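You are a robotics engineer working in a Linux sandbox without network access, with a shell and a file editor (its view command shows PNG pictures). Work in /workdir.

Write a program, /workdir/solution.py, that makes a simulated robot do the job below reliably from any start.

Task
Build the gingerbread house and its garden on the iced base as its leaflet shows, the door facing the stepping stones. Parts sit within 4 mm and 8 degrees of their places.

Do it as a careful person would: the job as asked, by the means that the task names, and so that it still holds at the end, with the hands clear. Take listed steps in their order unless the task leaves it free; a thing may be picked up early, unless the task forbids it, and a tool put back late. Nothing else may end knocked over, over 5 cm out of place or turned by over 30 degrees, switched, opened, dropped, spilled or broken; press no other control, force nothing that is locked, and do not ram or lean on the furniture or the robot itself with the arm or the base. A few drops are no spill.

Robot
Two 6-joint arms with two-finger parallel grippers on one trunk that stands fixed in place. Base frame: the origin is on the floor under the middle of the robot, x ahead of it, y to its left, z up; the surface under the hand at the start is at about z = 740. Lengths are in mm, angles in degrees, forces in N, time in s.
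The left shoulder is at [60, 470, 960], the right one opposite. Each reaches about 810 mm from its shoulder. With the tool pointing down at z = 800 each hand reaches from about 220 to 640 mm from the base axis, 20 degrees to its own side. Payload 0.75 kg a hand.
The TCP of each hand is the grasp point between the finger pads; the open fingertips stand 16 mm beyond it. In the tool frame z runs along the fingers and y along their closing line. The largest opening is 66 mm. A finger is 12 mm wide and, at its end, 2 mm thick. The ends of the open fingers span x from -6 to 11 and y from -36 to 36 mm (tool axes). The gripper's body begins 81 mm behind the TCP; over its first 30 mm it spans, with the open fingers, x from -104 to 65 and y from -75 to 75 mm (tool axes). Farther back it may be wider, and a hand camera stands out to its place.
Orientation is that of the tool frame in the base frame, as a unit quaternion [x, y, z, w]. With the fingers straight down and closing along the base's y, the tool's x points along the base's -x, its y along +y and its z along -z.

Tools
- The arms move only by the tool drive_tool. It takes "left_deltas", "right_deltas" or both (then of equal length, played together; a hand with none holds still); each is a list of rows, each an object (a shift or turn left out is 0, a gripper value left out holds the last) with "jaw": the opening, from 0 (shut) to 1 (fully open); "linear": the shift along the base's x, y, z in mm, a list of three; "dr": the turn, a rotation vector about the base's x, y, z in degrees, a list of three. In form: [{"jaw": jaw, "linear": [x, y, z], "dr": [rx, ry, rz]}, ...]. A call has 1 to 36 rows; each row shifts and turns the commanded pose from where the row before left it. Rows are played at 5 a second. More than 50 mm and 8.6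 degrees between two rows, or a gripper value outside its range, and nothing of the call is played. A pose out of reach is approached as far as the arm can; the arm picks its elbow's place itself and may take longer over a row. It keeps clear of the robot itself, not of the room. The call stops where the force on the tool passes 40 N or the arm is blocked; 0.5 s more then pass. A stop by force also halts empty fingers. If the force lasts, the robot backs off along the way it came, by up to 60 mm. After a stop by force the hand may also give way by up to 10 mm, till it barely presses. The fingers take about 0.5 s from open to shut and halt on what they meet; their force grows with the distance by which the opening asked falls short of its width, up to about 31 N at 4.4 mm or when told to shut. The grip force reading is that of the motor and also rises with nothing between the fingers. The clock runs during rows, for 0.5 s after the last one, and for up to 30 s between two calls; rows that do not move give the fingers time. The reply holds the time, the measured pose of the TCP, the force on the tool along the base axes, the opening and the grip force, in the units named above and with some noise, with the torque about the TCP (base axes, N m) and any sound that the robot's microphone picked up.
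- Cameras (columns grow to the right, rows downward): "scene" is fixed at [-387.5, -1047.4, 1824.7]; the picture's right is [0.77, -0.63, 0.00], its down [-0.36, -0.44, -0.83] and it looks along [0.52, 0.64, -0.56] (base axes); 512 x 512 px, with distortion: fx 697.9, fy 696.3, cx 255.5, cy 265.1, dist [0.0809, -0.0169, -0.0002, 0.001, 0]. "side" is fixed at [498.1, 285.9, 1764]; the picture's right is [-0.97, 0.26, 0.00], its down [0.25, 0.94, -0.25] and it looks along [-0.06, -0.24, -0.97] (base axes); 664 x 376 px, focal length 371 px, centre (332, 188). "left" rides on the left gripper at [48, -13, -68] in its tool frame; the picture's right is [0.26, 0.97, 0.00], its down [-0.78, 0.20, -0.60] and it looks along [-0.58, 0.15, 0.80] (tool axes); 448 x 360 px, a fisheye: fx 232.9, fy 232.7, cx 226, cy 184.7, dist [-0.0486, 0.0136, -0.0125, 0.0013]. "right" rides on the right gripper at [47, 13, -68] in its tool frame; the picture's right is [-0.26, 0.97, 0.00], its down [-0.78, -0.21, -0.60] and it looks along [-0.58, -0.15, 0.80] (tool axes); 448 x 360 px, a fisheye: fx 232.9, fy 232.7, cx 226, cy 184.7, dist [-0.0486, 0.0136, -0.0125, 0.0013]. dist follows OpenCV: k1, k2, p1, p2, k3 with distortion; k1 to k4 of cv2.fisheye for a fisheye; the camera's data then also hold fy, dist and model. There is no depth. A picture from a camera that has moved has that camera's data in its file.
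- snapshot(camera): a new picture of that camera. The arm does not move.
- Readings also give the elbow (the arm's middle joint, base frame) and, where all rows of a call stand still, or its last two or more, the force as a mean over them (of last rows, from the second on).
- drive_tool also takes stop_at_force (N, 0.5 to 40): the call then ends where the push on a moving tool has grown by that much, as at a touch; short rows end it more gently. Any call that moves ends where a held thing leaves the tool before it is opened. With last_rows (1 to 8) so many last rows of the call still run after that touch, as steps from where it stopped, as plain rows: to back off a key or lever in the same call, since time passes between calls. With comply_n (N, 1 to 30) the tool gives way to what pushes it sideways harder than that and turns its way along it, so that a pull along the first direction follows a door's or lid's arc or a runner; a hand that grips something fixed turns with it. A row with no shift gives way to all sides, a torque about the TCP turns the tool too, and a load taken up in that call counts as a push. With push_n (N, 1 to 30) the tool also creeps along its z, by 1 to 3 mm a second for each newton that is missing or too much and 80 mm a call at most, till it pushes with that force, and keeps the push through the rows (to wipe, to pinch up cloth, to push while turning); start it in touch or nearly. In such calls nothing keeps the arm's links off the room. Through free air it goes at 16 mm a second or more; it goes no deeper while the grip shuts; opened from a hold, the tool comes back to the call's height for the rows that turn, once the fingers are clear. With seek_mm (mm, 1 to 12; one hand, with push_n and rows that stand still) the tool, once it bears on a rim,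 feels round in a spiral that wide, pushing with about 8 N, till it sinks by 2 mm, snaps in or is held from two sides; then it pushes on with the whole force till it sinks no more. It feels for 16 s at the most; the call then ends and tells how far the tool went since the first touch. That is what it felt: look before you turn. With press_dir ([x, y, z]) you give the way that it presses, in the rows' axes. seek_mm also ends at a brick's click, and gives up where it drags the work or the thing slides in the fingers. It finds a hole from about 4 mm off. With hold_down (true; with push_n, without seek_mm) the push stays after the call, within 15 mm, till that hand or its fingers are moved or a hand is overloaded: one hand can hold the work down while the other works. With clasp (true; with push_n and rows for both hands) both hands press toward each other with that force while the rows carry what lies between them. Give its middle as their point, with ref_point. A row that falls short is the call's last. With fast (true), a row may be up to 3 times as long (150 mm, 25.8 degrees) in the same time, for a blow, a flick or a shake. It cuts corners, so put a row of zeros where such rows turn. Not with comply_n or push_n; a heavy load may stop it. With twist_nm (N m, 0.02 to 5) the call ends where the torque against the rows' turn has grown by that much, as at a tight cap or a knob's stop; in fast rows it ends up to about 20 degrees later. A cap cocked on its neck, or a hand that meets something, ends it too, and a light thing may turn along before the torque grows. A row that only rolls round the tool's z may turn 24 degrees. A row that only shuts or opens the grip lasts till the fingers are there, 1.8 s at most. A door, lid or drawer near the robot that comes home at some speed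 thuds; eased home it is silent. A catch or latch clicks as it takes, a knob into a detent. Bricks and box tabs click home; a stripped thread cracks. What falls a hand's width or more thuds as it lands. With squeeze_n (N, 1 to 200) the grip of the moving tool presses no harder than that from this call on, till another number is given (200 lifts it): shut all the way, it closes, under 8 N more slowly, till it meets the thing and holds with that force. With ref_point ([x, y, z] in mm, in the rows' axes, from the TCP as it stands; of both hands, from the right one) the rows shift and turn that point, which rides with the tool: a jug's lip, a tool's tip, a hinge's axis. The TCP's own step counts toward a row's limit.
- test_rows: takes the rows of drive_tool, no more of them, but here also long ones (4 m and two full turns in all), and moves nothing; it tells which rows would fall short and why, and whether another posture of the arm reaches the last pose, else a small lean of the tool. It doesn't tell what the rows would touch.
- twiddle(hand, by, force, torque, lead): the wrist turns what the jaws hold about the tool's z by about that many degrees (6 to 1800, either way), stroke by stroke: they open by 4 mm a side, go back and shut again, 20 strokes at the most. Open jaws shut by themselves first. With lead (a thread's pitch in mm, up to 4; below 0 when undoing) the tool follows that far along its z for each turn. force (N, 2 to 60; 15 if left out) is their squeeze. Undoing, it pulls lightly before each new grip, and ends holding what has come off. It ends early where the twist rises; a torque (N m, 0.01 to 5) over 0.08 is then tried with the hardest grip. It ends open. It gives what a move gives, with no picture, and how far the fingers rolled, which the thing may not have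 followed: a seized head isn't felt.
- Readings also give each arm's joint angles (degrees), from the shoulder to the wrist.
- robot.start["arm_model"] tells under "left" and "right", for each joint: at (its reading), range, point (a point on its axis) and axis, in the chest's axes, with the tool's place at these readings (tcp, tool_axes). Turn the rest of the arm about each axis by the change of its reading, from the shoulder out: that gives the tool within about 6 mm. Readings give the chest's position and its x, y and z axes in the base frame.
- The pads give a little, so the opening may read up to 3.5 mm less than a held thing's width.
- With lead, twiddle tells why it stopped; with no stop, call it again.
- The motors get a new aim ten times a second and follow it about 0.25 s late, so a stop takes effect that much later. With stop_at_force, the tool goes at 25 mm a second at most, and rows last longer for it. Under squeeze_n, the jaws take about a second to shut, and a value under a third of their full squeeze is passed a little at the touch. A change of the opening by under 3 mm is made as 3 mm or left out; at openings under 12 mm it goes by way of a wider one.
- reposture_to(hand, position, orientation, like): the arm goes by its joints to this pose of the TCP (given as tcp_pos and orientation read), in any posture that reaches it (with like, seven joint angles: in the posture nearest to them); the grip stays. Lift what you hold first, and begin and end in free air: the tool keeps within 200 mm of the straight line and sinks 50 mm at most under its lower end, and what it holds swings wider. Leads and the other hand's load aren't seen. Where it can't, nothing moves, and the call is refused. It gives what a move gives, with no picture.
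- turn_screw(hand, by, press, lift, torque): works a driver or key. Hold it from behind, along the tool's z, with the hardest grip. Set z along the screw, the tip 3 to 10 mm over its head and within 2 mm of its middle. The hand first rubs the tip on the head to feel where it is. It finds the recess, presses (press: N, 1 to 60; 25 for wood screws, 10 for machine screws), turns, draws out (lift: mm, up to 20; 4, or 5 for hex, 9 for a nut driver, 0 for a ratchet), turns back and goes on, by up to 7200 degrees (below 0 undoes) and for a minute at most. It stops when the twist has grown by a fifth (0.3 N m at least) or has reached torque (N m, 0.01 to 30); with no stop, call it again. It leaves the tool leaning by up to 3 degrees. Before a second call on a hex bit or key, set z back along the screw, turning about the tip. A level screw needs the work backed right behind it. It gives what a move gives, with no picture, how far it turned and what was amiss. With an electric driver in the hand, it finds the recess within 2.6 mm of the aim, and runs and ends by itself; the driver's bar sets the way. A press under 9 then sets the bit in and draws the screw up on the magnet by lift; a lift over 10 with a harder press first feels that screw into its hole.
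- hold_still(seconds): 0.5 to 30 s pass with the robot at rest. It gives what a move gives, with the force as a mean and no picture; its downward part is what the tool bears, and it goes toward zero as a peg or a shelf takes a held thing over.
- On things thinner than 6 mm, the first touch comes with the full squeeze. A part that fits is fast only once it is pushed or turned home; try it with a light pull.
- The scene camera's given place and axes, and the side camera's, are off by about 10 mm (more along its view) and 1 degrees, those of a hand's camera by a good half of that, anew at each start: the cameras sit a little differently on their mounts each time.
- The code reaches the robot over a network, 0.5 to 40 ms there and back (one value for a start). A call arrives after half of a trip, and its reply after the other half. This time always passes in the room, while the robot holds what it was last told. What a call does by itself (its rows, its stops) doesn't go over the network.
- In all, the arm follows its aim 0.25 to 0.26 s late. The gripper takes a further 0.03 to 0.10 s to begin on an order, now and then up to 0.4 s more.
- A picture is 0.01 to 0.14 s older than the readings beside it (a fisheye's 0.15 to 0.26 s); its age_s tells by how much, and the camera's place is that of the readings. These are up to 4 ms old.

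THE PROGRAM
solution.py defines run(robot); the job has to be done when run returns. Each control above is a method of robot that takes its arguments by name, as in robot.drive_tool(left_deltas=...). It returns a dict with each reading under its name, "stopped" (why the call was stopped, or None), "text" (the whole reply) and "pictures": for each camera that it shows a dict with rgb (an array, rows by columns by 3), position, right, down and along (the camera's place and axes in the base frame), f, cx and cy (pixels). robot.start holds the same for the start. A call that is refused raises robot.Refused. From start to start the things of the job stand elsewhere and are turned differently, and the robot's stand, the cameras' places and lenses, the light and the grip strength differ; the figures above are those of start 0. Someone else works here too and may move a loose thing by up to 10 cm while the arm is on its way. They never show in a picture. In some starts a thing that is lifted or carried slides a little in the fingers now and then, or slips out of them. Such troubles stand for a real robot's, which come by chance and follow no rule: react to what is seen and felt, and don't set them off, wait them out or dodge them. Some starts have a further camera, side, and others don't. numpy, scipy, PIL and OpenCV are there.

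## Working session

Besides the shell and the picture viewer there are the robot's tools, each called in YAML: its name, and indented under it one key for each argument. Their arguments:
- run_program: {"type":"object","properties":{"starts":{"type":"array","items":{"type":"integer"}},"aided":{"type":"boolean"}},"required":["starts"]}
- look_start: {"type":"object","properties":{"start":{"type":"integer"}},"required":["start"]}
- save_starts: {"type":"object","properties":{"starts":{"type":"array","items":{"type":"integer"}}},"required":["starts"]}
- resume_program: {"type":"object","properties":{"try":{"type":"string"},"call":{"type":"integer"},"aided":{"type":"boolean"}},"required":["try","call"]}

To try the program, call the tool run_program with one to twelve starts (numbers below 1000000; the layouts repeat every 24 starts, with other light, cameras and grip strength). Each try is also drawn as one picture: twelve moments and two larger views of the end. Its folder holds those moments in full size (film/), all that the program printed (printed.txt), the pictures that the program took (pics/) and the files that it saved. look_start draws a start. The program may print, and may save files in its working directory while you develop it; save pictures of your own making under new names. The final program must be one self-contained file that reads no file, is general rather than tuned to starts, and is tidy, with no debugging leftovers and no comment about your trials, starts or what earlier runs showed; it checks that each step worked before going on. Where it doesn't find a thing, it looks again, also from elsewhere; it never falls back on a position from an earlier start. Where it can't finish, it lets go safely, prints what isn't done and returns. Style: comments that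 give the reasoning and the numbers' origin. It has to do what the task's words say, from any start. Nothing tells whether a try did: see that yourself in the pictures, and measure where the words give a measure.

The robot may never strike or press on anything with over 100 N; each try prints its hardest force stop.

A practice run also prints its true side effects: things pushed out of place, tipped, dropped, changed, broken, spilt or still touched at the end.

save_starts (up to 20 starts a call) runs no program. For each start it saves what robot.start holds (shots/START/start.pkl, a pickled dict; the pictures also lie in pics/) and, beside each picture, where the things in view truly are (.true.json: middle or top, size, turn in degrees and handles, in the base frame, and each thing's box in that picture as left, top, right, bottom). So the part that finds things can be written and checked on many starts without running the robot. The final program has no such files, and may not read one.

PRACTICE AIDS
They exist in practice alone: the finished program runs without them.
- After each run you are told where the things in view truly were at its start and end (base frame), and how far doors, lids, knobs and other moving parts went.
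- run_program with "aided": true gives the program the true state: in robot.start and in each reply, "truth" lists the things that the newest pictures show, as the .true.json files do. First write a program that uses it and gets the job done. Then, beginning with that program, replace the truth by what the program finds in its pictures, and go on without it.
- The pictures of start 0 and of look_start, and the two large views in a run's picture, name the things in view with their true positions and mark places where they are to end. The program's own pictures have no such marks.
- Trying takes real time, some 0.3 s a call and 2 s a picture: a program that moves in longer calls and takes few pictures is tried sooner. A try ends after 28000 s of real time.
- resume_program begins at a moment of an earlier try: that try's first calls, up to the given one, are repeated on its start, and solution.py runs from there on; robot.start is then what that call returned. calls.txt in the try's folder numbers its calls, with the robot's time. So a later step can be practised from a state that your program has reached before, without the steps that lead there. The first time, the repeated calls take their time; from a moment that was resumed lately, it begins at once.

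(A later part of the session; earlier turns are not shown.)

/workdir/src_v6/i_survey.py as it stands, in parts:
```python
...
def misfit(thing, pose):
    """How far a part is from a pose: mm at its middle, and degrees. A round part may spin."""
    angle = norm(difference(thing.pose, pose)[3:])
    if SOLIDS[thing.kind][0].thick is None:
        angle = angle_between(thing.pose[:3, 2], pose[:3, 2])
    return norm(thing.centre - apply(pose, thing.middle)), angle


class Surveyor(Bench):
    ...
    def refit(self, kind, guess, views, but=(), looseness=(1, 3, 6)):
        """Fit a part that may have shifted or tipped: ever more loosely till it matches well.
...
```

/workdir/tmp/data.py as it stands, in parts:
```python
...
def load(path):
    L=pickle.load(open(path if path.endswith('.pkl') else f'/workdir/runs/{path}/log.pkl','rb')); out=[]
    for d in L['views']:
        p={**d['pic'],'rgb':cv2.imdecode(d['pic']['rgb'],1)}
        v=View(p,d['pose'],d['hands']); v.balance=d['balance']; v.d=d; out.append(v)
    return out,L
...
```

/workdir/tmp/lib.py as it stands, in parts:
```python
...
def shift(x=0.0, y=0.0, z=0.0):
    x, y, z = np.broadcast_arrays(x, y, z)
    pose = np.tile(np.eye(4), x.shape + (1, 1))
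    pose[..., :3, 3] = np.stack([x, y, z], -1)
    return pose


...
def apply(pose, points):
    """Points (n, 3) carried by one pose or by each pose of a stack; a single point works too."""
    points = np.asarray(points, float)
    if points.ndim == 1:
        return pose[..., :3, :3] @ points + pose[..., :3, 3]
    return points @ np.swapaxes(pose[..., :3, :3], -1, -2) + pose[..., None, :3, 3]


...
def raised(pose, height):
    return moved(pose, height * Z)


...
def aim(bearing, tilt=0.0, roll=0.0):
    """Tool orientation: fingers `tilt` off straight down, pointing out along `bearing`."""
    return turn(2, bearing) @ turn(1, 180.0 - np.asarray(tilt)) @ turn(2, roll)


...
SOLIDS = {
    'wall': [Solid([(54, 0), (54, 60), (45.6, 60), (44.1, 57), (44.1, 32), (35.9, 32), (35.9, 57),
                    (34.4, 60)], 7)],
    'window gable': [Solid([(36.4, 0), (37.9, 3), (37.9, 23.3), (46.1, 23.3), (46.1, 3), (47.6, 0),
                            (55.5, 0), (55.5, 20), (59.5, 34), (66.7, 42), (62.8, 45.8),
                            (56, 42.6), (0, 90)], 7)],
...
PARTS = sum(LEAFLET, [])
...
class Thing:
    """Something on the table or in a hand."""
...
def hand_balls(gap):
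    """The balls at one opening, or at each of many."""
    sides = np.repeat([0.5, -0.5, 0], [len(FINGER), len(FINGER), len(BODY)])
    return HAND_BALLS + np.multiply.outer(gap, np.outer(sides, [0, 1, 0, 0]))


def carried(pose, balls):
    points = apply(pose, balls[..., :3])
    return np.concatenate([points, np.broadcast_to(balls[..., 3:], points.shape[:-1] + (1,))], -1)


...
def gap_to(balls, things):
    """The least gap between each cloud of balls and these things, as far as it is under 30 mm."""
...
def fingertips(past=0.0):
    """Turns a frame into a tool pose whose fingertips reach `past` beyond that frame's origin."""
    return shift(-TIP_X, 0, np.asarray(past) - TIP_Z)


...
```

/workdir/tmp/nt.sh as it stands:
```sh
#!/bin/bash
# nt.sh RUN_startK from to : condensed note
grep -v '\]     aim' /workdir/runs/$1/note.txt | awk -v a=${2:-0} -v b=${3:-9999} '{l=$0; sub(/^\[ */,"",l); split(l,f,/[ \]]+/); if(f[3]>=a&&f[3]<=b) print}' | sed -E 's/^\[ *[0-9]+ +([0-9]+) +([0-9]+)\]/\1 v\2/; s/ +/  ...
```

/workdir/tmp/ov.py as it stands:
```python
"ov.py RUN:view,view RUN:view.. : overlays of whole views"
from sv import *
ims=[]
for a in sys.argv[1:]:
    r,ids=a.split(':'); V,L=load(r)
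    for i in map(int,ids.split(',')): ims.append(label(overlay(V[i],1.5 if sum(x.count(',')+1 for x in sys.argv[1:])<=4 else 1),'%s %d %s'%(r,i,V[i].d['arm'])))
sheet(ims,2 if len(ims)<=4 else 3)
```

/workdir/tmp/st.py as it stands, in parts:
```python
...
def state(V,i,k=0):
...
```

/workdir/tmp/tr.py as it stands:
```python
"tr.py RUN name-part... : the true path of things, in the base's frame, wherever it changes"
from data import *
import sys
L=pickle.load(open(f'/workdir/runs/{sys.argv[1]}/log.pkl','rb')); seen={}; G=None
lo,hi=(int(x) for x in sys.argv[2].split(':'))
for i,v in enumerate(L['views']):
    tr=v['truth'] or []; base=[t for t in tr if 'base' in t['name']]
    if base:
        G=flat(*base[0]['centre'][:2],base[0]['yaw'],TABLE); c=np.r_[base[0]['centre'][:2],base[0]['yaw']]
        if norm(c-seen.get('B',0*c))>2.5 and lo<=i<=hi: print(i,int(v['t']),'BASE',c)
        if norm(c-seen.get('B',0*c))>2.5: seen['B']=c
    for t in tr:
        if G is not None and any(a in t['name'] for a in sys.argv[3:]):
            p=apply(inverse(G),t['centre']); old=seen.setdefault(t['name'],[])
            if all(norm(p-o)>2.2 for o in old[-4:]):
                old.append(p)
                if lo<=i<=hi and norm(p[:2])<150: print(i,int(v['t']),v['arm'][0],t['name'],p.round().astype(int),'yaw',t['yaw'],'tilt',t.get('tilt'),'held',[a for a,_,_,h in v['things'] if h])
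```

View /workdir/tmp/a.png

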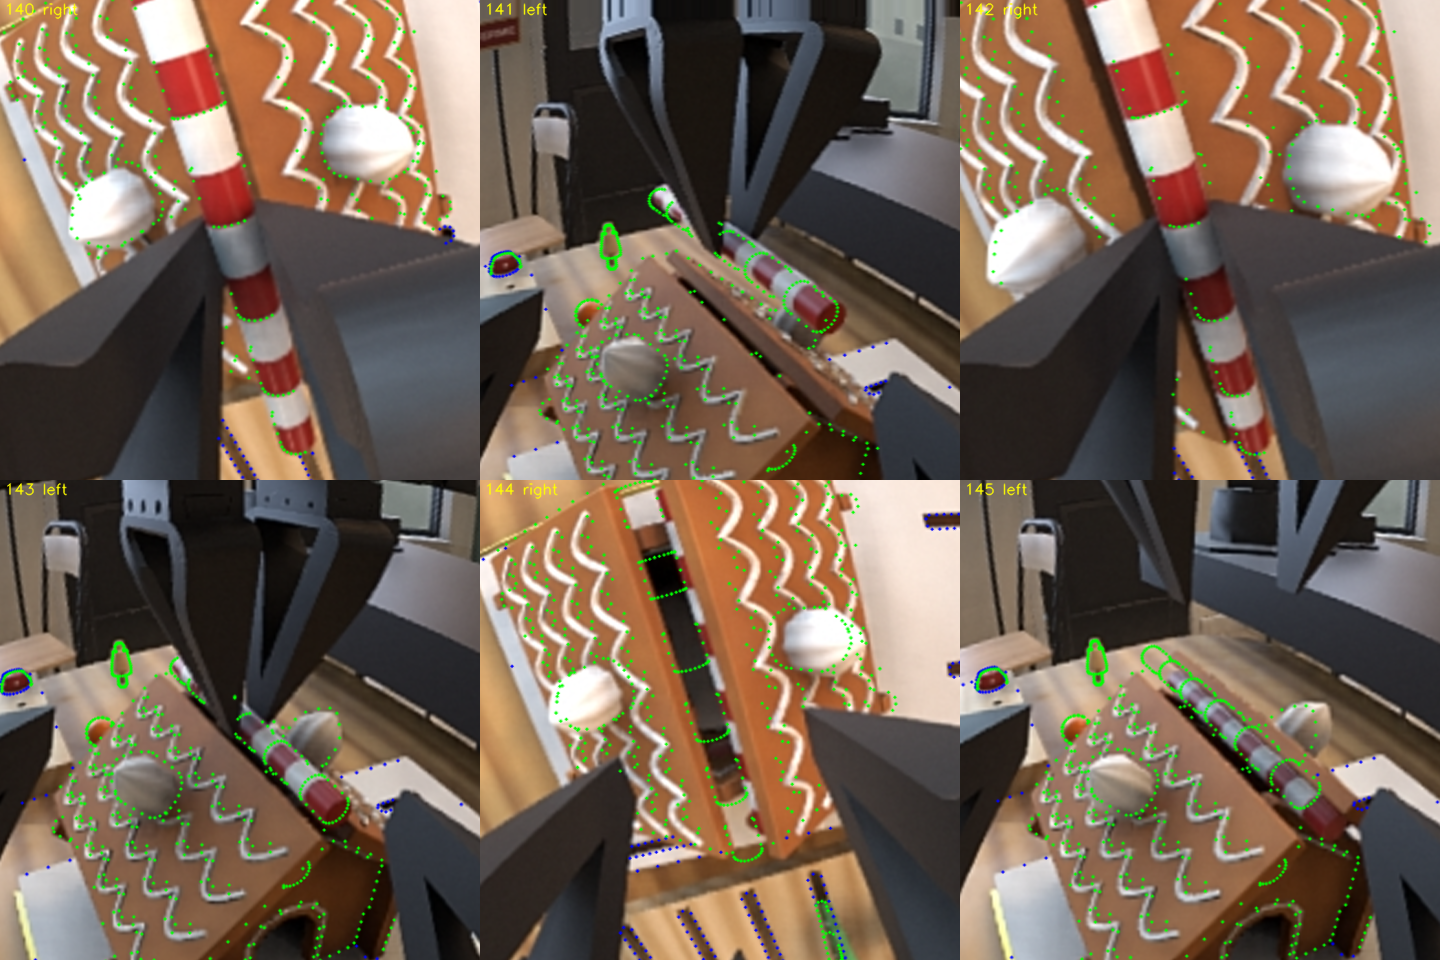

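```bash
cd /workdir/tmp && cat > t.py <<'EOF'
from data import *
built=[Thing(k,s) for k,s in PARTS[:6]]
seat=PARTS[6][1]
for past in (1,2.5,4):
    tool=shift(*seat[:3,3])@aim(90)@fingertips(past)
    for gap in (8,12,16,24,35):
        print(past,gap,[round(float(gap_to(carried(raised(tool,h),hand_balls(gap)),built)),1) for h in range(-4,4)])
r=built[4]; s=SOLIDS['roof'][0]; print(s.size, apply(r.pose,[[-s.size[0],0,0],[-s.size[0],0,2*s.size[2]]])-seat[:3,3])
EOF
python3 t.py
```

```text
1 8 [0.7, 1.8, 2.8, 3.9, 4.6, 6.0, 6.7, 7.8]
1 12 [1.9, 2.4, 3.6, 4.2, 5.3, 6.0, 7.0, 7.6]
1 16 [2.9, 3.9, 4.4, 5.4, 6.0, 7.1, 7.8, 8.9]
1 24 [5.4, 6.4, 6.9, 7.9, 8.4, 9.4, 10.4, 10.9]
1 35 [8.9, 9.9, 10.9, 11.4, 12.4, 12.9, 13.9, 14.4]
2.5 8 [-0.6, -0.0, 1.4, 2.1, 3.2, 4.2, 5.3, 6.0]
2.5 12 [0.4, 1.4, 1.9, 3.0, 3.6, 4.8, 5.4, 6.5]
2.5 16 [1.9, 2.4, 3.4, 3.9, 4.9, 6.0, 6.6, 7.7]
2.5 24 [4.4, 5.4, 5.9, 6.9, 7.4, 8.4, 8.9, 9.9]
2.5 35 [7.9, 8.9, 9.4, 10.4, 10.9, 11.9, 12.4, 13.4]
4 8 [-2.1, -1.1, -0.4, 0.7, 1.8, 2.8, 3.9, 4.6]
4 12 [-0.6, 0.4, 0.9, 1.9, 2.4, 3.6, 4.2, 5.3]
4 16 [0.9, 1.4, 2.4, 2.9, 3.9, 4.4, 5.4, 6.0]
4 24 [3.4, 3.9, 4.9, 5.4, 6.4, 6.9, 7.9, 8.4]
4 35 [6.9, 7.4, 8.4, 8.9, 9.9, 10.9, 11.4, 12.4]
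[36.5  60.    3.35] [[ -0.31   0.   -12.17]
 [  4.02   0.    -7.06]]
```

```bash
cd /workdir/tmp && python3 tr.py 034_start130 100:200 roof candy gable | cut -c1-110; W=125 ./nt.sh 034_start130 112 160 | grep -v -E "pregrasp|closed|inspect|follow"
```

```text
104 664 r roof panel [  5  27 125] yaw -94.0 tilt 41 held ['roof']
105 674 r roof panel [  5  29 114] yaw -95.0 tilt 43 held ['roof']
107 681 r roof panel [ 5 28 93] yaw -95.0 tilt 41 held ['roof']
109 686 r roof panel [  6  28 111] yaw -95.0 tilt 41 held ['roof']
119 754 r roof panel [ 4 28 93] yaw -95.0 tilt 40 held []
122 788 r roof panel [-69  26 156] yaw 85.0 tilt 41 held ['roof']
123 801 r roof panel [-70  27 112] yaw 85.0 tilt 41 held ['roof']
125 808 r roof panel [-71  28  93] yaw 84.0 tilt 40 held ['roof']
126 809 l roof panel [ 3 29 92] yaw -95.0 tilt 40 held ['roof']
127 813 r roof panel [-71  27 109] yaw 84.0 tilt 40 held ['roof']
150 939 r roof panel [-72  30 155] yaw 85.0 tilt 38 held ['roof']
151 948 r roof panel [-70  26 112] yaw 84.0 tilt 39 held ['roof']
152 948 l roof panel [ 4 28 92] yaw -95.0 tilt 40 held ['roof']
153 956 r roof panel [-73  29  94] yaw 85.0 tilt 38 held ['roof']
155 961 r roof panel [-72  28 110] yaw 85.0 tilt 39 held ['roof']
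171 1059 r roof panel [ 2 29 92] yaw -95.0 tilt 40 held []
174 1089 r roof panel [-68  25 156] yaw 86.0 tilt 41 held ['roof']
175 1102 r roof panel [-71  27 111] yaw 86.0 tilt 42 held ['roof']
176 1103 l roof panel [ 2 29 92] yaw -95.0 tilt 40 held ['roof']
177 1112 r roof panel [-72  29  92] yaw 84.0 tilt 40 held ['roof']
698 v113 gauge v2 try0 m0.47 n261 [-0.4 0 0 -0.1 1.4 -0] AT [1.5 0.7 -0.9 -0.6 -1.3 -0.2]
705 v115 verify SEATED roof [357 -35 834]m0.85 n296 [-0.1 -1.7 -0.2 -0.1 -0.4 -0.2]
733 v118 gauge v1 try0 m0.51 n140 [2.4 0.6 1.9 0.4 -1 -0.3] 
733 v118 pick True roof [761 -384 777] right tilt 50 gap 17.4 slack 10
739 v119 gauge v1 try0 m0.53 n138 [0.2 -0.1 0.2 -0 0.4 0.2] 
748 v119 put_down [560 -264 740]
776 v122 gauge v1 try0 m0.63 n99 [-1.5 -0.3 3.5 0.1 -0.5 -0.1] 
776 v122 pick True roof [563 -268 780] right tilt 50 gap 17.4 slack 30
788 v123 sight_base m0.69 n46 [0.1 0.3 -0] | m0.69 n46 [-0 -0 -0]
788 v123 gauge v1 try0 m0.48 n109 [1.4 0.5 -0.7 -0.5 0.3 0.1] 
802 v125 sight_base m0.65 n117 [-0.5 -1 0.3] | m1.00 n35 [-0.6 0.2 -0] | m0.75 n81 [-0.2 -0.1 0.6]
802 v125 gauge v2 try0 m0.63 n260 [1.7 1.7 -1.4 1.8 4.2 -2.8] 
802 v125 lower roof right tilt 14 slack 24
809 v127 gauge v2 try0 m0.65 n261 [0.7 -0.1 -0.1 1.3 1.1 -0.7] AT [-0.7 0.7 -2.1 -1 1.7 -0.5]
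814 v129 step TROUBLE the window gable has been knocked [('step', 2706), ('build_in', 2671), ('seat', 2430), ('watch', 2352)]
892 v143 verify SEATED roof [357 -35 834]m0.83 n542 [0.7 -2.4 0.1 -0.3 -0.1 -0.3]
898 v144 verify SEATED door gable [321 6 802]m0.62 n200 [-1.3 -1.1 0.6 -0.4 -0 -0.1]
908 v146 verify SEATED window gable [399 -1 802]m0.47 n204 [-0.6 -1.1 1.1 0.3 -0.2 -0]
913 v147 verify SEATED wall [363 44 778]m0.68 n78 [-0.4 0.8 -0.3 0.5 -0 0.5]
929 v150 verify SEATED wall [357 -40 778]m0.21 n125 [0 -0.1 -0.1 -0.2 -0 0]
929 v150 review done
929 v150 take_stock missing []
939 v151 gauge v1 try1 m0.50 n55 [-2.8 -1.2 3.3 -2.2 -0.8 1.9] 
949 v153 gauge v2 try0 m0.64 n271 [4 -1 -2.6 -0.1 0.5 1.6] 
949 v153 lower roof right tilt 17 slack 28
957 v155 gauge v2 try0 m0.57 n290 [-0.4 0.2 0.2 -0.1 -0.9 -0] AT [0.1 -1.5 -1.3 -0.2 -0.9 -0.2]
962 v157 step TROUBLE the window gable has been knocked [('step', 2706), ('build_in', 2671), ('seat', 2430), ('watch', 2352)]
```

```bash
cd /workdir/tmp && sed -n '/    def refit/,/^    def /p;/    def examine/,/^    def /p' ../src/i_survey.py; sed -n '/^def misfit/,/^def /p;/^def upright/,/^def /p' ../src/*.py; grep -h "knocked" ../runs/034_start129/note.txt | cut -c1-70; cat > t.py <<'EOF'
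from st import *
for run,ids in (('034_start130',(127,155)),('034_start129',(195,221,256))):
    V,L=load(run)
    for i in ids:
        b=state(V,i+1,int(run[-3:]))
        for t in b.built():
            if 'gable' in t.kind:
                f=b.refit(t.kind,t.pose,V[i:i+2],[t],[1]); print(run,i,t.kind,round(f.match,2),f.count,np.round(misfit(t,f.pose),1))
EOF
python3 t.py
```

```text
    def refit(self, kind, guess, views, but=(), looseness=(1, 3, 6)):
        """Fit a part that may have shifted or tipped: ever more loosely till it matches well.

        A plate slides along its slot, and leans in it by up to 12 degrees, or by twice that if it
        was knocked; a lollipop rolls. A loose fit may slide along the line of sight, so it has to
        match clearly better.
        """
        best, steps = (-1, None), [shift()]
        if upright(kind, guess):
            steps += [*turn(0, [-8, 8, -18, 18]), *shift([-10, 10, -20, 20])]
        elif kind == 'lollipop' and len(looseness) > 1:
            steps += [*inverse(guess) @ shift(*guess[:3, 3]) @ turn(2, span(0, 340, 20)) @ turn(0, 80)]
        for loose in looseness:
            for step in steps if loose == looseness[0] else steps[:1]:
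                fit = self.fit(kind, guess @ step, views, but, loose)
                if loose > 1:
                    fit = self.fit(kind, fit.pose, views, but, 1.5)
                score = fit.match * (fit.count > 12) - 0.025 * (loose - 1)
                score -= min(norm(difference(shift(), step)) / 400, 0.06)
                best = max(best, (score, fit), key=lambda pair: pair[0])
                if score > 0.72:
                    break
            if best[0] > (0.45 if upright(kind, guess) else 0.7):
                break
        return best[1]

    def examine(self, thing, enough):
    def examine(self, thing, enough):
        """Fit a part in a close look. One picture hardly tells distance, so a part that is not
        quite as thought gets a second, from aside. A stem or a lollipop that stands is a mere
        disc from above.
        """
        slant = 28 if thing.kind == 'stem' else 50 * (thing.kind == 'lollipop') * thing.pose[2, 2]

        def first(ways, _):
            return 0.1 * np.abs(angle_between(ways, Z) - slant)

        def aside(ways, q):
            apart = angle_between(ways, views[0].eye - thing.centre)
            return 0.15 * np.abs(apart - 45) + first(ways, q) / 3

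        spots, views = apply(thing.pose, PART_BALLS[thing.kind][:, :3]), []
        for wish in (across(thing.pose, 1.0) if upright(thing.kind, thing.pose) else first, aside):
            views.append(self.look(spots, wish=wish, but=[thing]))
            fit = self.refit(thing.kind, thing.pose, views, [thing])
            if fit.match > enough and misfit(thing, fit.pose)[0] < 3.5:
                break
        return fit

    def confirm(self, fit):
def upright(kind, pose):
    """Whether this is a plate that stands in a slot."""
    return kind in PLATES and pose[2, 2] > 0.8


def misfit(thing, pose):
def misfit(thing, pose):
    """How far a part is from a pose: mm at its middle, and degrees. A round part may spin."""
    angle = norm(difference(thing.pose, pose)[3:])
    if SOLIDS[thing.kind][0].thick is None:
        angle = angle_between(thing.pose[:3, 2], pose[:3, 2])
    return norm(thing.centre - apply(pose, thing.middle)), angle


class Surveyor(Bench):
    """The bench, with the means to find out what stands where."""
    # Points to look at so that the pictures cover all of the table that the arms can reach.
    LOOKOUTS = [(500, -40), (290, -40), (660, -130), (660, -360), (470, -230), (480, -420),
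                (280, -330), (280, 180), (430, 290), (610, 270)]

    def __init__(self, robot):
        super().__init__(robot)
        self.calibration = Calibration(self.arms)
        self.missing = []   # the parts whose place is not known
        self.overviews = 0

    def base_in(self, view):
        """The base's pose in one view, free in all six ways: the camera's own errors go in too."""
        others = self.standing(self.base) + [arm.load for arm in self.arms if arm.load]
        if self.base:
            fit = Fit('base', self.base.pose, [view], [4, 4, 3, 1, 1, 1.5], others)
            if fit.match > 0.75 and fit.count > 60:
                return fit
        fits = [Fit('base', pose, [view], [8, 8, 12, 4, 4, 2])
                for pose in sweep('base', flat(0, 0, 0), [view])]
        fits = [fit for fit in fits if fit.match > 0.7 and fit.count > 90]
        return max(fits, key=lambda fit: fit.match * fit.count, default=None)

    def calibrate(self, rounds):
        """Look at the base from postures as unlike each other as may be."""
        for arm in self.arms:
            seen, lookouts = [], itertools.cycle([(520, -30), (480, 90), (520, -130), (360, 0)])

            def unlike(ways, q):
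                apart = [norm((q - earlier) * [1.5, 1.5, 1, 1, 1, 0.5]) for earlier in seen]
                steep = angle_between(ways, Z)
                return np.maximum(steep - 35, 0) / 4 - (np.min(apart, 0) / 12 if seen else 0)

            fit = self.base
            for _ in range(rounds + 5):
                spot = np.r_[self.base.centre[:2] if fit else next(lookouts), TABLE + BASE_TOP + 1]
                view = self.look(spot, [arm], (215, 260, 340) if fit else (300, 380), unlike)
                fit = self.base_in(view)
                if fit:
                    seen.append(arm.q)
                    self.place_base(self.calibration.add(arm, view, fit))
                    self.weigh_colours(arm, view, fit)
                if len(seen) == rounds:
                    break
            else:
                raise Trouble('the iced base was not found')

    def weigh_colours(self, arm, view, fit):
        """The icing is white: it tells the camera's colour cast."""
        x, y = grid(span(-120, 120, 12), span(-84, 84, 12))
        points = apply(fit.pose, np.c_[x, y, 0 * x + BASE_TOP])
        pixels = view.project(points[view.shows(points, self.standing(self.base))])
        rgb = sample(view.rgb, pixels[None])[0]
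        rgb = rgb[(rgb.max(1) < 250) & (rgb[:, 2] > np.median(rgb[:, 2]) - 15)]
        if len(rgb) > 20:
            self.balance[arm] = (self.balance[arm] + np.median(rgb[:, 1:2] / rgb, axis=0)) / 2

    def place_base(self, pose):
        if not self.base:
            self.base = Thing('base', pose)
            self.things.append(self.base)
        for thing in self.things:
            if thing.seat is not None:
                thing.pose = pose @ thing.seat
        self.base.pose = pose

    def fit(self, kind, guess, views, but=(), loose=1.0):
        """Fit a thing that rests on something: it slides and turns more than it tips or rises."""
        pivot, spread = shift(*Thing(kind, guess).centre), [3, 3, 1, 1.5, 1.5, 3]
        if upright(kind, guess):
            pivot, spread = guess, [3, 1, 0.7, 3, 1, 1.5]
        elif kind == 'lollipop':
            down = TABLE + BALL_RADIUS - guess[2, 3]   # a ball that is so low lies on the table
            guess = raised(guess, down * (down > -5))
            pivot, spread = shift(*guess[:3, 3]), [3, 3, 0.2 if down > -5 else 2, 6, 6, 6]
        elif kind not in RESTS:
            spread = [3, 3, 0.2, 0.03, 0.03, 2]
        others = [thing for thing in self.things if thing not in but]
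        return Fit(kind, guess, views, loose * np.array(spread), others, pivot)

    def survey(self):
        """Find the kit's holders and all its parts."""
        self.things, self.missing = [self.base], [kind for kind, _ in PARTS]
        views = self.overview()
        guesses = flat(*grid(span(730, 930, 4), span(-150, 250, 4)), 0)   # it faces the robot
        self.things.append(self.best_fit(
            'leaflet', guesses[[agreements('leaflet', guesses, views, 3).argmax()]], views).thing)
        self.find_rack(views)
        self.far_end, self.left_end = np.inf, self.rack.centre[1] + 125
        guesses = sweep('block', flat(0, 0, 0), views, self.things, 3, self.resting_on(False, 30))
        self.things.append(self.best_fit('block', guesses, views).thing)
        self.right_end = self.things[-1].centre[1] - 115   # the table ends soon after the block
        self.find_missing(views)
        self.floor = TABLE

    def overview(self):
        """Pictures of the whole table, each time from other places."""
        offset = 45 * bool(self.overviews) * turn(2, 137.5 * self.overviews)[:3, 0]
        views, self.overviews = [], self.overviews + 1
        for spot in self.LOOKOUTS:
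            with contextlib.suppress(Trouble):
                views.append(self.look([*spot, TABLE + 20] + offset, distances=(260, 300, 340)))
        return views

    def best_fit(self, kind, guesses, views, but=(), least=0.25):
        fits = [self.fit(kind, guess, views, but) for guess in guesses]
        if not fits or max(fit.match for fit in fits) < least:
            raise Trouble(f'the {kind} was not found')
        return max((fit for fit in fits if fit.match >= least), key=lambda fit: fit.evidence)

    def find_rack(self, views):
        """Find the rack and its plates.

        Adds slanting views to the list: from above, a plate in the rack is a mere line.
        """
        rough = self.best_fit('rack', sweep('rack', flat(0, 0, 0), views, self.things, 1), views,
                              least=0).pose
        rough = rough @ turn(2, 180 * (rough[0, 0] < 0))
        views += [self.look(apply(rough, [x, 0, 50]), distances=(200, 240, 280),
                            wish=from_side(Z - lean * rough[:3, 0], 0.4))
                  for x, lean in ((-110, 1.1), (-60, 0.6), (20, 0.6), (100, 0.6))]
        # One slot looks like the next, so only the rack's ends tell where its middle is, and it
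        # takes the plates to tell which parts of it are in sight.
        guesses, known = rough @ shift(span(-82, 82, 41)), len(self.things)
        self.rack = self.best_fit('rack', guesses, views[-4:]).thing
        self.things.append(self.rack)
        self.find_racked(views)
        slots = np.array([thing.pose[:3, 3] for thing in self.things[known + 1:]]).reshape(-1, 3)
        holding = (np.abs(apply(inverse(guesses), slots)[..., 0]) < 135).all(1)
        self.rack.pose = self.best_fit('rack', guesses[holding], views[-4:], [self.rack]).pose
        self.find_racked(views)

    def find_missing(self, views):
        self.find_racked(views)
        for x, lean in ((100, -0.5), (-100, -0.8), (0, 0.5), (100, 0.5)):   # plates hide each other
            if set(self.missing) & set(PLATES):
                with contextlib.suppress(Trouble):
                    way = np.sign(self.rack.pose[0, 0]) * self.rack.pose[:3, 0]
                    spots = self.rack.centre + x * way + np.outer((-30, 0, 30), Y) + 55 * Z
                    views = views + [self.look(spots, wish=from_side(Z + lean * way, 0.3))]
                    self.find_racked(views[-1:])
        for kind in sorted(self.missing, key=lambda kind: kind == 'stem'):   # the faintest is last
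            with contextlib.suppress(Trouble):
                self.things.append(Thing(kind, self.search(kind, views)))
                self.missing.remove(kind)

    def resting_on(self, holder, margin=4.0):
        """Tells where something can lie: on the bare table, or else on a holder's bare top."""
        things = self.standing()

        def allowed(ground):
            low, high = (ground * [1, 1, 0] + (TABLE + height) * Z for height in (3, 24))
            if holder:
                taken = [t.distance(high, margin) < margin for t in things if t.kind in RESTS]
                return ~np.any(taken, axis=0) & np.any(
                    [t.distance(low, 0.1) <= 0 for t in things if t.kind in HOLDERS], axis=0)
            return np.all([t.distance(low, margin) >= margin for t in things]
                          + [ground[..., 1] < self.left_end], axis=0)
        return allowed

    def find_racked(self, views):
        """Look for the missing plates in the rack's slots, in the views that face each slot best."""
        fits = []
        for slot in RACK_SLOTS:
            line = apply(self.rack.pose, np.c_[[slot] * 9, span(-88, 88, 22), [45] * 9])

            def worth(view):
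                ways = view.eye - line
                facing = np.minimum(np.abs(unit(ways) @ self.rack.pose[:3, 0]), 0.55)
                return view.shows(line, self.things) @ (facing / norm(ways) ** 2)

            best = sorted(views, key=worth)[-4:]
            for kind in sorted(set(self.missing) & set(PLATES)):
                room = 96 - SOLIDS[kind][0].size[0]
                places, leans = grid(span(-room, room, 2), (-9, 0, 9))
                poses = self.rack.pose @ flat(slot, places, 90, RACK_FLOOR) @ turn(0, leans)
                scores = agreements(kind, poses, best, 2)
                while scores.max() > 2.4 * len(best):
                    peak = scores.argmax()
                    scores[np.abs(places - places[peak]) < (100 - room) * 0.6] = 0
                    fits.append(self.fit(kind, poses[peak], best))
        for fit in sorted(fits, key=lambda fit: -fit.evidence):
            if (fit.thing.kind in self.missing and self.plausible(fit.thing)
                    and fit.match > (0.35 if len(views) > 1 else 0.55) and fit.count > 25):
                self.missing.remove(fit.thing.kind)
                self.things.append(fit.thing)

    def lying(self, kind, views):
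        """Batches of poses at which a part may lie, the likeliest ways of lying first."""
        for holder in (True, False) if kind in ('cap', 'candy stick') else (False, True):
            level, allowed = TABLE + 19 * holder, self.resting_on(holder)
            for rest in RESTS[kind][::-1 if kind == 'stem' else 1]:
                yield sweep(kind, raised(rest, level), views, self.things, 4, allowed)
            if kind == 'lollipop':   # over an edge or leaning in the block's hole: go by its ball
                for height, lean in [(BALL_RADIUS, 75)] + [(30, 25)] * holder:
                    for ball in sweep(kind, shift(z=level + height), views, self.things, 1,
                                      allowed):
                        yield ball @ turn(2, span(0, 340, 20)) @ turn(0, lean)
        yield [self.base.pose @ seat for each, seat in PARTS if each == kind]
        yield sweep(kind, raised(RESTS[kind][0], TABLE + 19), views, self.things, 4)

    def search(self, kind, views):
        """The pose of a part of this kind that is not among the known things."""
        def nearest(spot):
            return [view for view in sorted(views, key=lambda view: norm(view.eye - spot))
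                    if view.shows(spot[None])[0]][:3]

        batches = ([self.fit(kind, guess, nearest(Thing(kind, guess).centre)) for guess in batch]
                   for batch in self.lying(kind, views))
        for fits in batches:
            fits = [fit for fit in fits if fit.share > 0.3 and self.plausible(fit.thing)]
            for fit in sorted(fits, key=lambda fit: -fit.share)[:2]:
                fit = self.confirm(fit)
                if fit:
                    return fit.pose
        raise Trouble(f'a {kind} was not found')

    def plausible(self, part):
        """Whether a part can be there: it rests on something, and passes through nothing."""
        core = apply(part.pose, PART_BALLS[part.kind][:, :3])
        skin = apply(part.pose, np.vstack(list(EDGES[part.kind].values()))[:, :3])
        rests = np.min([skin[:, 2] - TABLE] + [thing.distance(skin) for thing in self.things]) < 6
        return rests and all(thing.distance(part.centre[None])[0] > 0 if thing.kind in HOLDERS
                             else (thing.distance(core) < 2).mean() < 0.2 for thing in self.things)

    def refit(self, kind, guess, views, but=(), looseness=(1, 3, 6)):
        """Fit a part that may have shifted or tipped: ever more loosely till it matches well.

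        A plate slides along its slot, and leans in it by up to 12 degrees, or by twice that if it
        was knocked; a lollipop rolls. A loose fit may slide along the line of sight, so it has to
        match clearly better.
        """
        best, steps = (-1, None), [shift()]
        if upright(kind, guess):
            steps += [*turn(0, [-8, 8, -18, 18]), *shift([-10, 10, -20, 20])]
        elif kind == 'lollipop' and len(looseness) > 1:
            steps += [*inverse(guess) @ shift(*guess[:3, 3]) @ turn(2, span(0, 340, 20)) @ turn(0, 80)]
        for loose in looseness:
            for step in steps if loose == looseness[0] else steps[:1]:
                fit = self.fit(kind, guess @ step, views, but, loose)
                if loose > 1:
                    fit = self.fit(kind, fit.pose, views, but, 1.5)
                score = fit.match * (fit.count > 12) - 0.025 * (loose - 1)
                score -= min(norm(difference(shift(), step)) / 400, 0.06)
                best = max(best, (score, fit), key=lambda pair: pair[0])
                if score > 0.72:
                    break
            if best[0] > (0.45 if upright(kind, guess) else 0.7):
                break
        return best[1]

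    def examine(self, thing, enough):
        """Fit a part in a close look. One picture hardly tells distance, so a part that is not
        quite as thought gets a second, from aside. A stem or a lollipop that stands is a mere
        disc from above.
        """
        slant = 28 if thing.kind == 'stem' else 50 * (thing.kind == 'lollipop') * thing.pose[2, 2]

        def first(ways, _):
            return 0.1 * np.abs(angle_between(ways, Z) - slant)

        def aside(ways, q):
            apart = angle_between(ways, views[0].eye - thing.centre)
            return 0.15 * np.abs(apart - 45) + first(ways, q) / 3

        spots, views = apply(thing.pose, PART_BALLS[thing.kind][:, :3]), []
        for wish in (across(thing.pose, 1.0) if upright(thing.kind, thing.pose) else first, aside):
            views.append(self.look(spots, wish=wish, but=[thing]))
            fit = self.refit(thing.kind, thing.pose, views, [thing])
            if fit.match > enough and misfit(thing, fit.pose)[0] < 3.5:
                break
        return fit

    def confirm(self, fit):
        """Bear a fit out by close looks."""
        least = 0.64 if fit.thing.kind == 'stem' else 0.5   # pale wood may pass for a stem
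        try:
            fit = self.examine(fit.thing, 0.8)
            if least - 0.12 < fit.match <= least and self.plausible(fit.thing):
                fit = self.examine(fit.thing, 0.8)
        except Trouble:
            return None
        sure = fit.match > least and fit.count > 20
        if fit.thing.kind == 'cap':   # only the dark hole in its underside tells which way up it is
            view, ring = fit.views[0], apply(turn(2, span(0, 315, 45)), 8 * X)
            red = sample(view.rgb, view.project(fit.thing.centre + 7 * Z + [0 * ring, ring]))[..., 0]
            sure &= (red[0, 0] < 0.6 * np.median(red[1])) == (fit.pose[2, 2] < 0)
        return fit if sure and self.plausible(fit.thing) else None


# ---------------------------------------------------------------------------------------------
# The ways to hold each kind
# ---------------------------------------------------------------------------------------------

# The turns that leave a part looking the same.
SPINS = turn(2, span(0, 345, 15))
SYMMETRY = {kind: turn(2, [0, 180]) for kind in PLATES}
SYMMETRY.update({'roof': shift()[None], 'lollipop': SPINS, 'stem': SPINS, 'cap': SPINS,
                 'candy stick': np.vstack([SPINS, SPINS @ turn(0, 180)])})


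def unseen(kind, holds, margin=0.0):
[1471 1185 197] step TROUBLE the door gable has been knocked [('step',
[1709 1335 223] step TROUBLE the window gable has been knocked [('step
034_start130 127 window gable 0.24 51 [2.4 1.6]
034_start130 127 door gable 0.74 26 [1.7 1. ]
034_start130 155 window gable 0.32 40 [1.9 1.5]
034_start130 155 door gable 0.37 19 [20.   2.6]
034_start129 195 window gable 0.51 35 [3.6 1.7]
034_start129 195 door gable 0.3 33 [13.7 17.4]
034_start129 221 window gable 0.26 42 [4.5 1.2]
034_start129 221 door gable 0.23 22 [17.7  1.4]
034_start129 256 window gable 0.56 52 [3.  4.7]
034_start129 256 door gable 0.49 148 [2.1 0.5]
```

```bash
cd /workdir/tmp && grep -n "TROUBLE" ../runs/034_start126/note.txt | cut -c1-80 | head -2; W=125 ./nt.sh 034_start126 215 236 | grep -v -E "follow|verify" | tail -14; echo; grep -B3 -A0 "TROUBLE the base" ../runs/034_start124/note.txt | cut -c1-150; python3 tr.py 034_start124 100:260 none; echo; grep -B2 -E "TROUBLE the (roof|fence)" ../runs/034_start128/note.txt | cut -c1-150
```

```text
216:[1555 1257 204] step TROUBLE no free place for the stem [('step', 2706), ('b
233:[1716 1340 216] step TROUBLE no free place for the stem [('step', 2706), ('b
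1340 v216 review done
1340 v216 take_stock missing []
1340 v216 step TROUBLE no free place for the stem [('step', 2706), ('build_in', 2678), ('plan_put_down', 2060)]
1457 v231 review done
1457 v231 take_stock missing []
1457 v231 step TROUBLE no free place for the stem [('step', 2706), ('build_in', 2678), ('plan_put_down', 2060)]

[1528 1213 210]   pregrasp m0.69 n92 [-2.2 -0.3  1.7  1.5 -1.4  0. ]
[1544 1225 210]   closed 4.8/6 force 3.2 [-0.5 -0.7 -0.2  0.1 -0.   0.2]
[1557 1235 210] hand_over [523.  21. 857.]
[1572 1241 211] sight_base TROUBLE the base is no longer where it was [('sight_base', 2334)]
--
[1729 1322 225] verify SEATED wall [304.  46. 778.]m0.62 n17 [ 0.3 -0.   0.   0.4  0.  -0.1]
[1729 1322 225] review done
[1729 1322 225] take_stock missing []
[1735 1327 226] sight_base TROUBLE the base is no longer where it was [('sight_base', 2334)]

[ 952  744 114] inspect roof [ 289. -322.  756.]m0.48 n445 [-0. -0.  0.  0.  0. -0.]
[ 958  748 115] pick False roof [ 289. -322.  756.] right tilt 30 gap 45.9 slack 44
[ 968  756 117] inspect TROUBLE the roof is no longer where it was [('inspect', 2569)]
--
[2941 2278 370]   gauge v2  try0 m0.57 n66 [-0.4 -0.2  1.3  0.1  0.6 -0.4] AT [ 0.8  0.2 -0.3  0.2 -0.8 -0.2]
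[2953 2285 372] verify SEATED fence [230. -96. 767.]m0.49 n98 [ 0.6  0.3  0.1  0.1  0.3 -0.7]
[2964 2296 374] inspect TROUBLE the fence is no longer where it was [('inspect', 2569)]
--
[3068 2403 392]   pregrasp m0.79 n56 [ 7.3 -0.2 -0.2  3.6  0.4 -0.1]
[3076 2415 392]   closed 25.8/6 force 0.1 [ -1.7   0.6 -41.7  -0.4  -0.1  -0.2]
[3076 2415 392] pick TROUBLE the fence was missed [('pick', 2227), ('close_on', 2194)]
--
[3163 2514 408]   pregrasp m0.80 n59 [ 5.7 -1.1 -0.1 -4.7  0.7 -0.1]
[3172 2527 408]   closed 25.8/6 force 0.1 [ -0.8  -1.4 -42.1   0.1   0.    0.1]
[3172 2527 408] pick TROUBLE the fence was missed [('pick', 2227), ('close_on', 2194)]
```

```bash
cd /workdir/tmp && W=125 ./nt.sh 034_start126 200 204 | tail -8; grep -A3 "pregrasp m0.79 n56" ../runs/034_start128/note.txt | head -1 >/dev/null; python3 ov.py 034_start126:202,203 034_start124:210 034_start128:116,373,391
```

```text
1224 v200 verify SEATED pointed tree [305 7 795]m0.62 n136 [-0.4 0.4 0.6 -1.2 -0.1 -0.3]
1234 v202 inspect stem [240 -91 749]m0.85 n188 [4.9 0.8 -0.2 0 -0.2 0.9]
1244 v203 pregrasp m0.89 n82 [-0.5 -0.2 0 -0.7 0.2 -0.1]
1254 v203 closed 17.4/18 force 2.8 [0.2 0.6 -0.3 0 0.1 0]
1257 v204 gauge v1 try0 m0.89 n52 [-0.7 0 0.8 0.1 -1.6 0.5] 
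1257 v204 pick True stem [240 -90 772] right tilt 14 gap 17.4 slack 38
1257 v204 step TROUBLE no free place for the stem [('step', 2706), ('build_in', 2678), ('plan_put_down', 2060)]
```

View /workdir/tmp/a.png

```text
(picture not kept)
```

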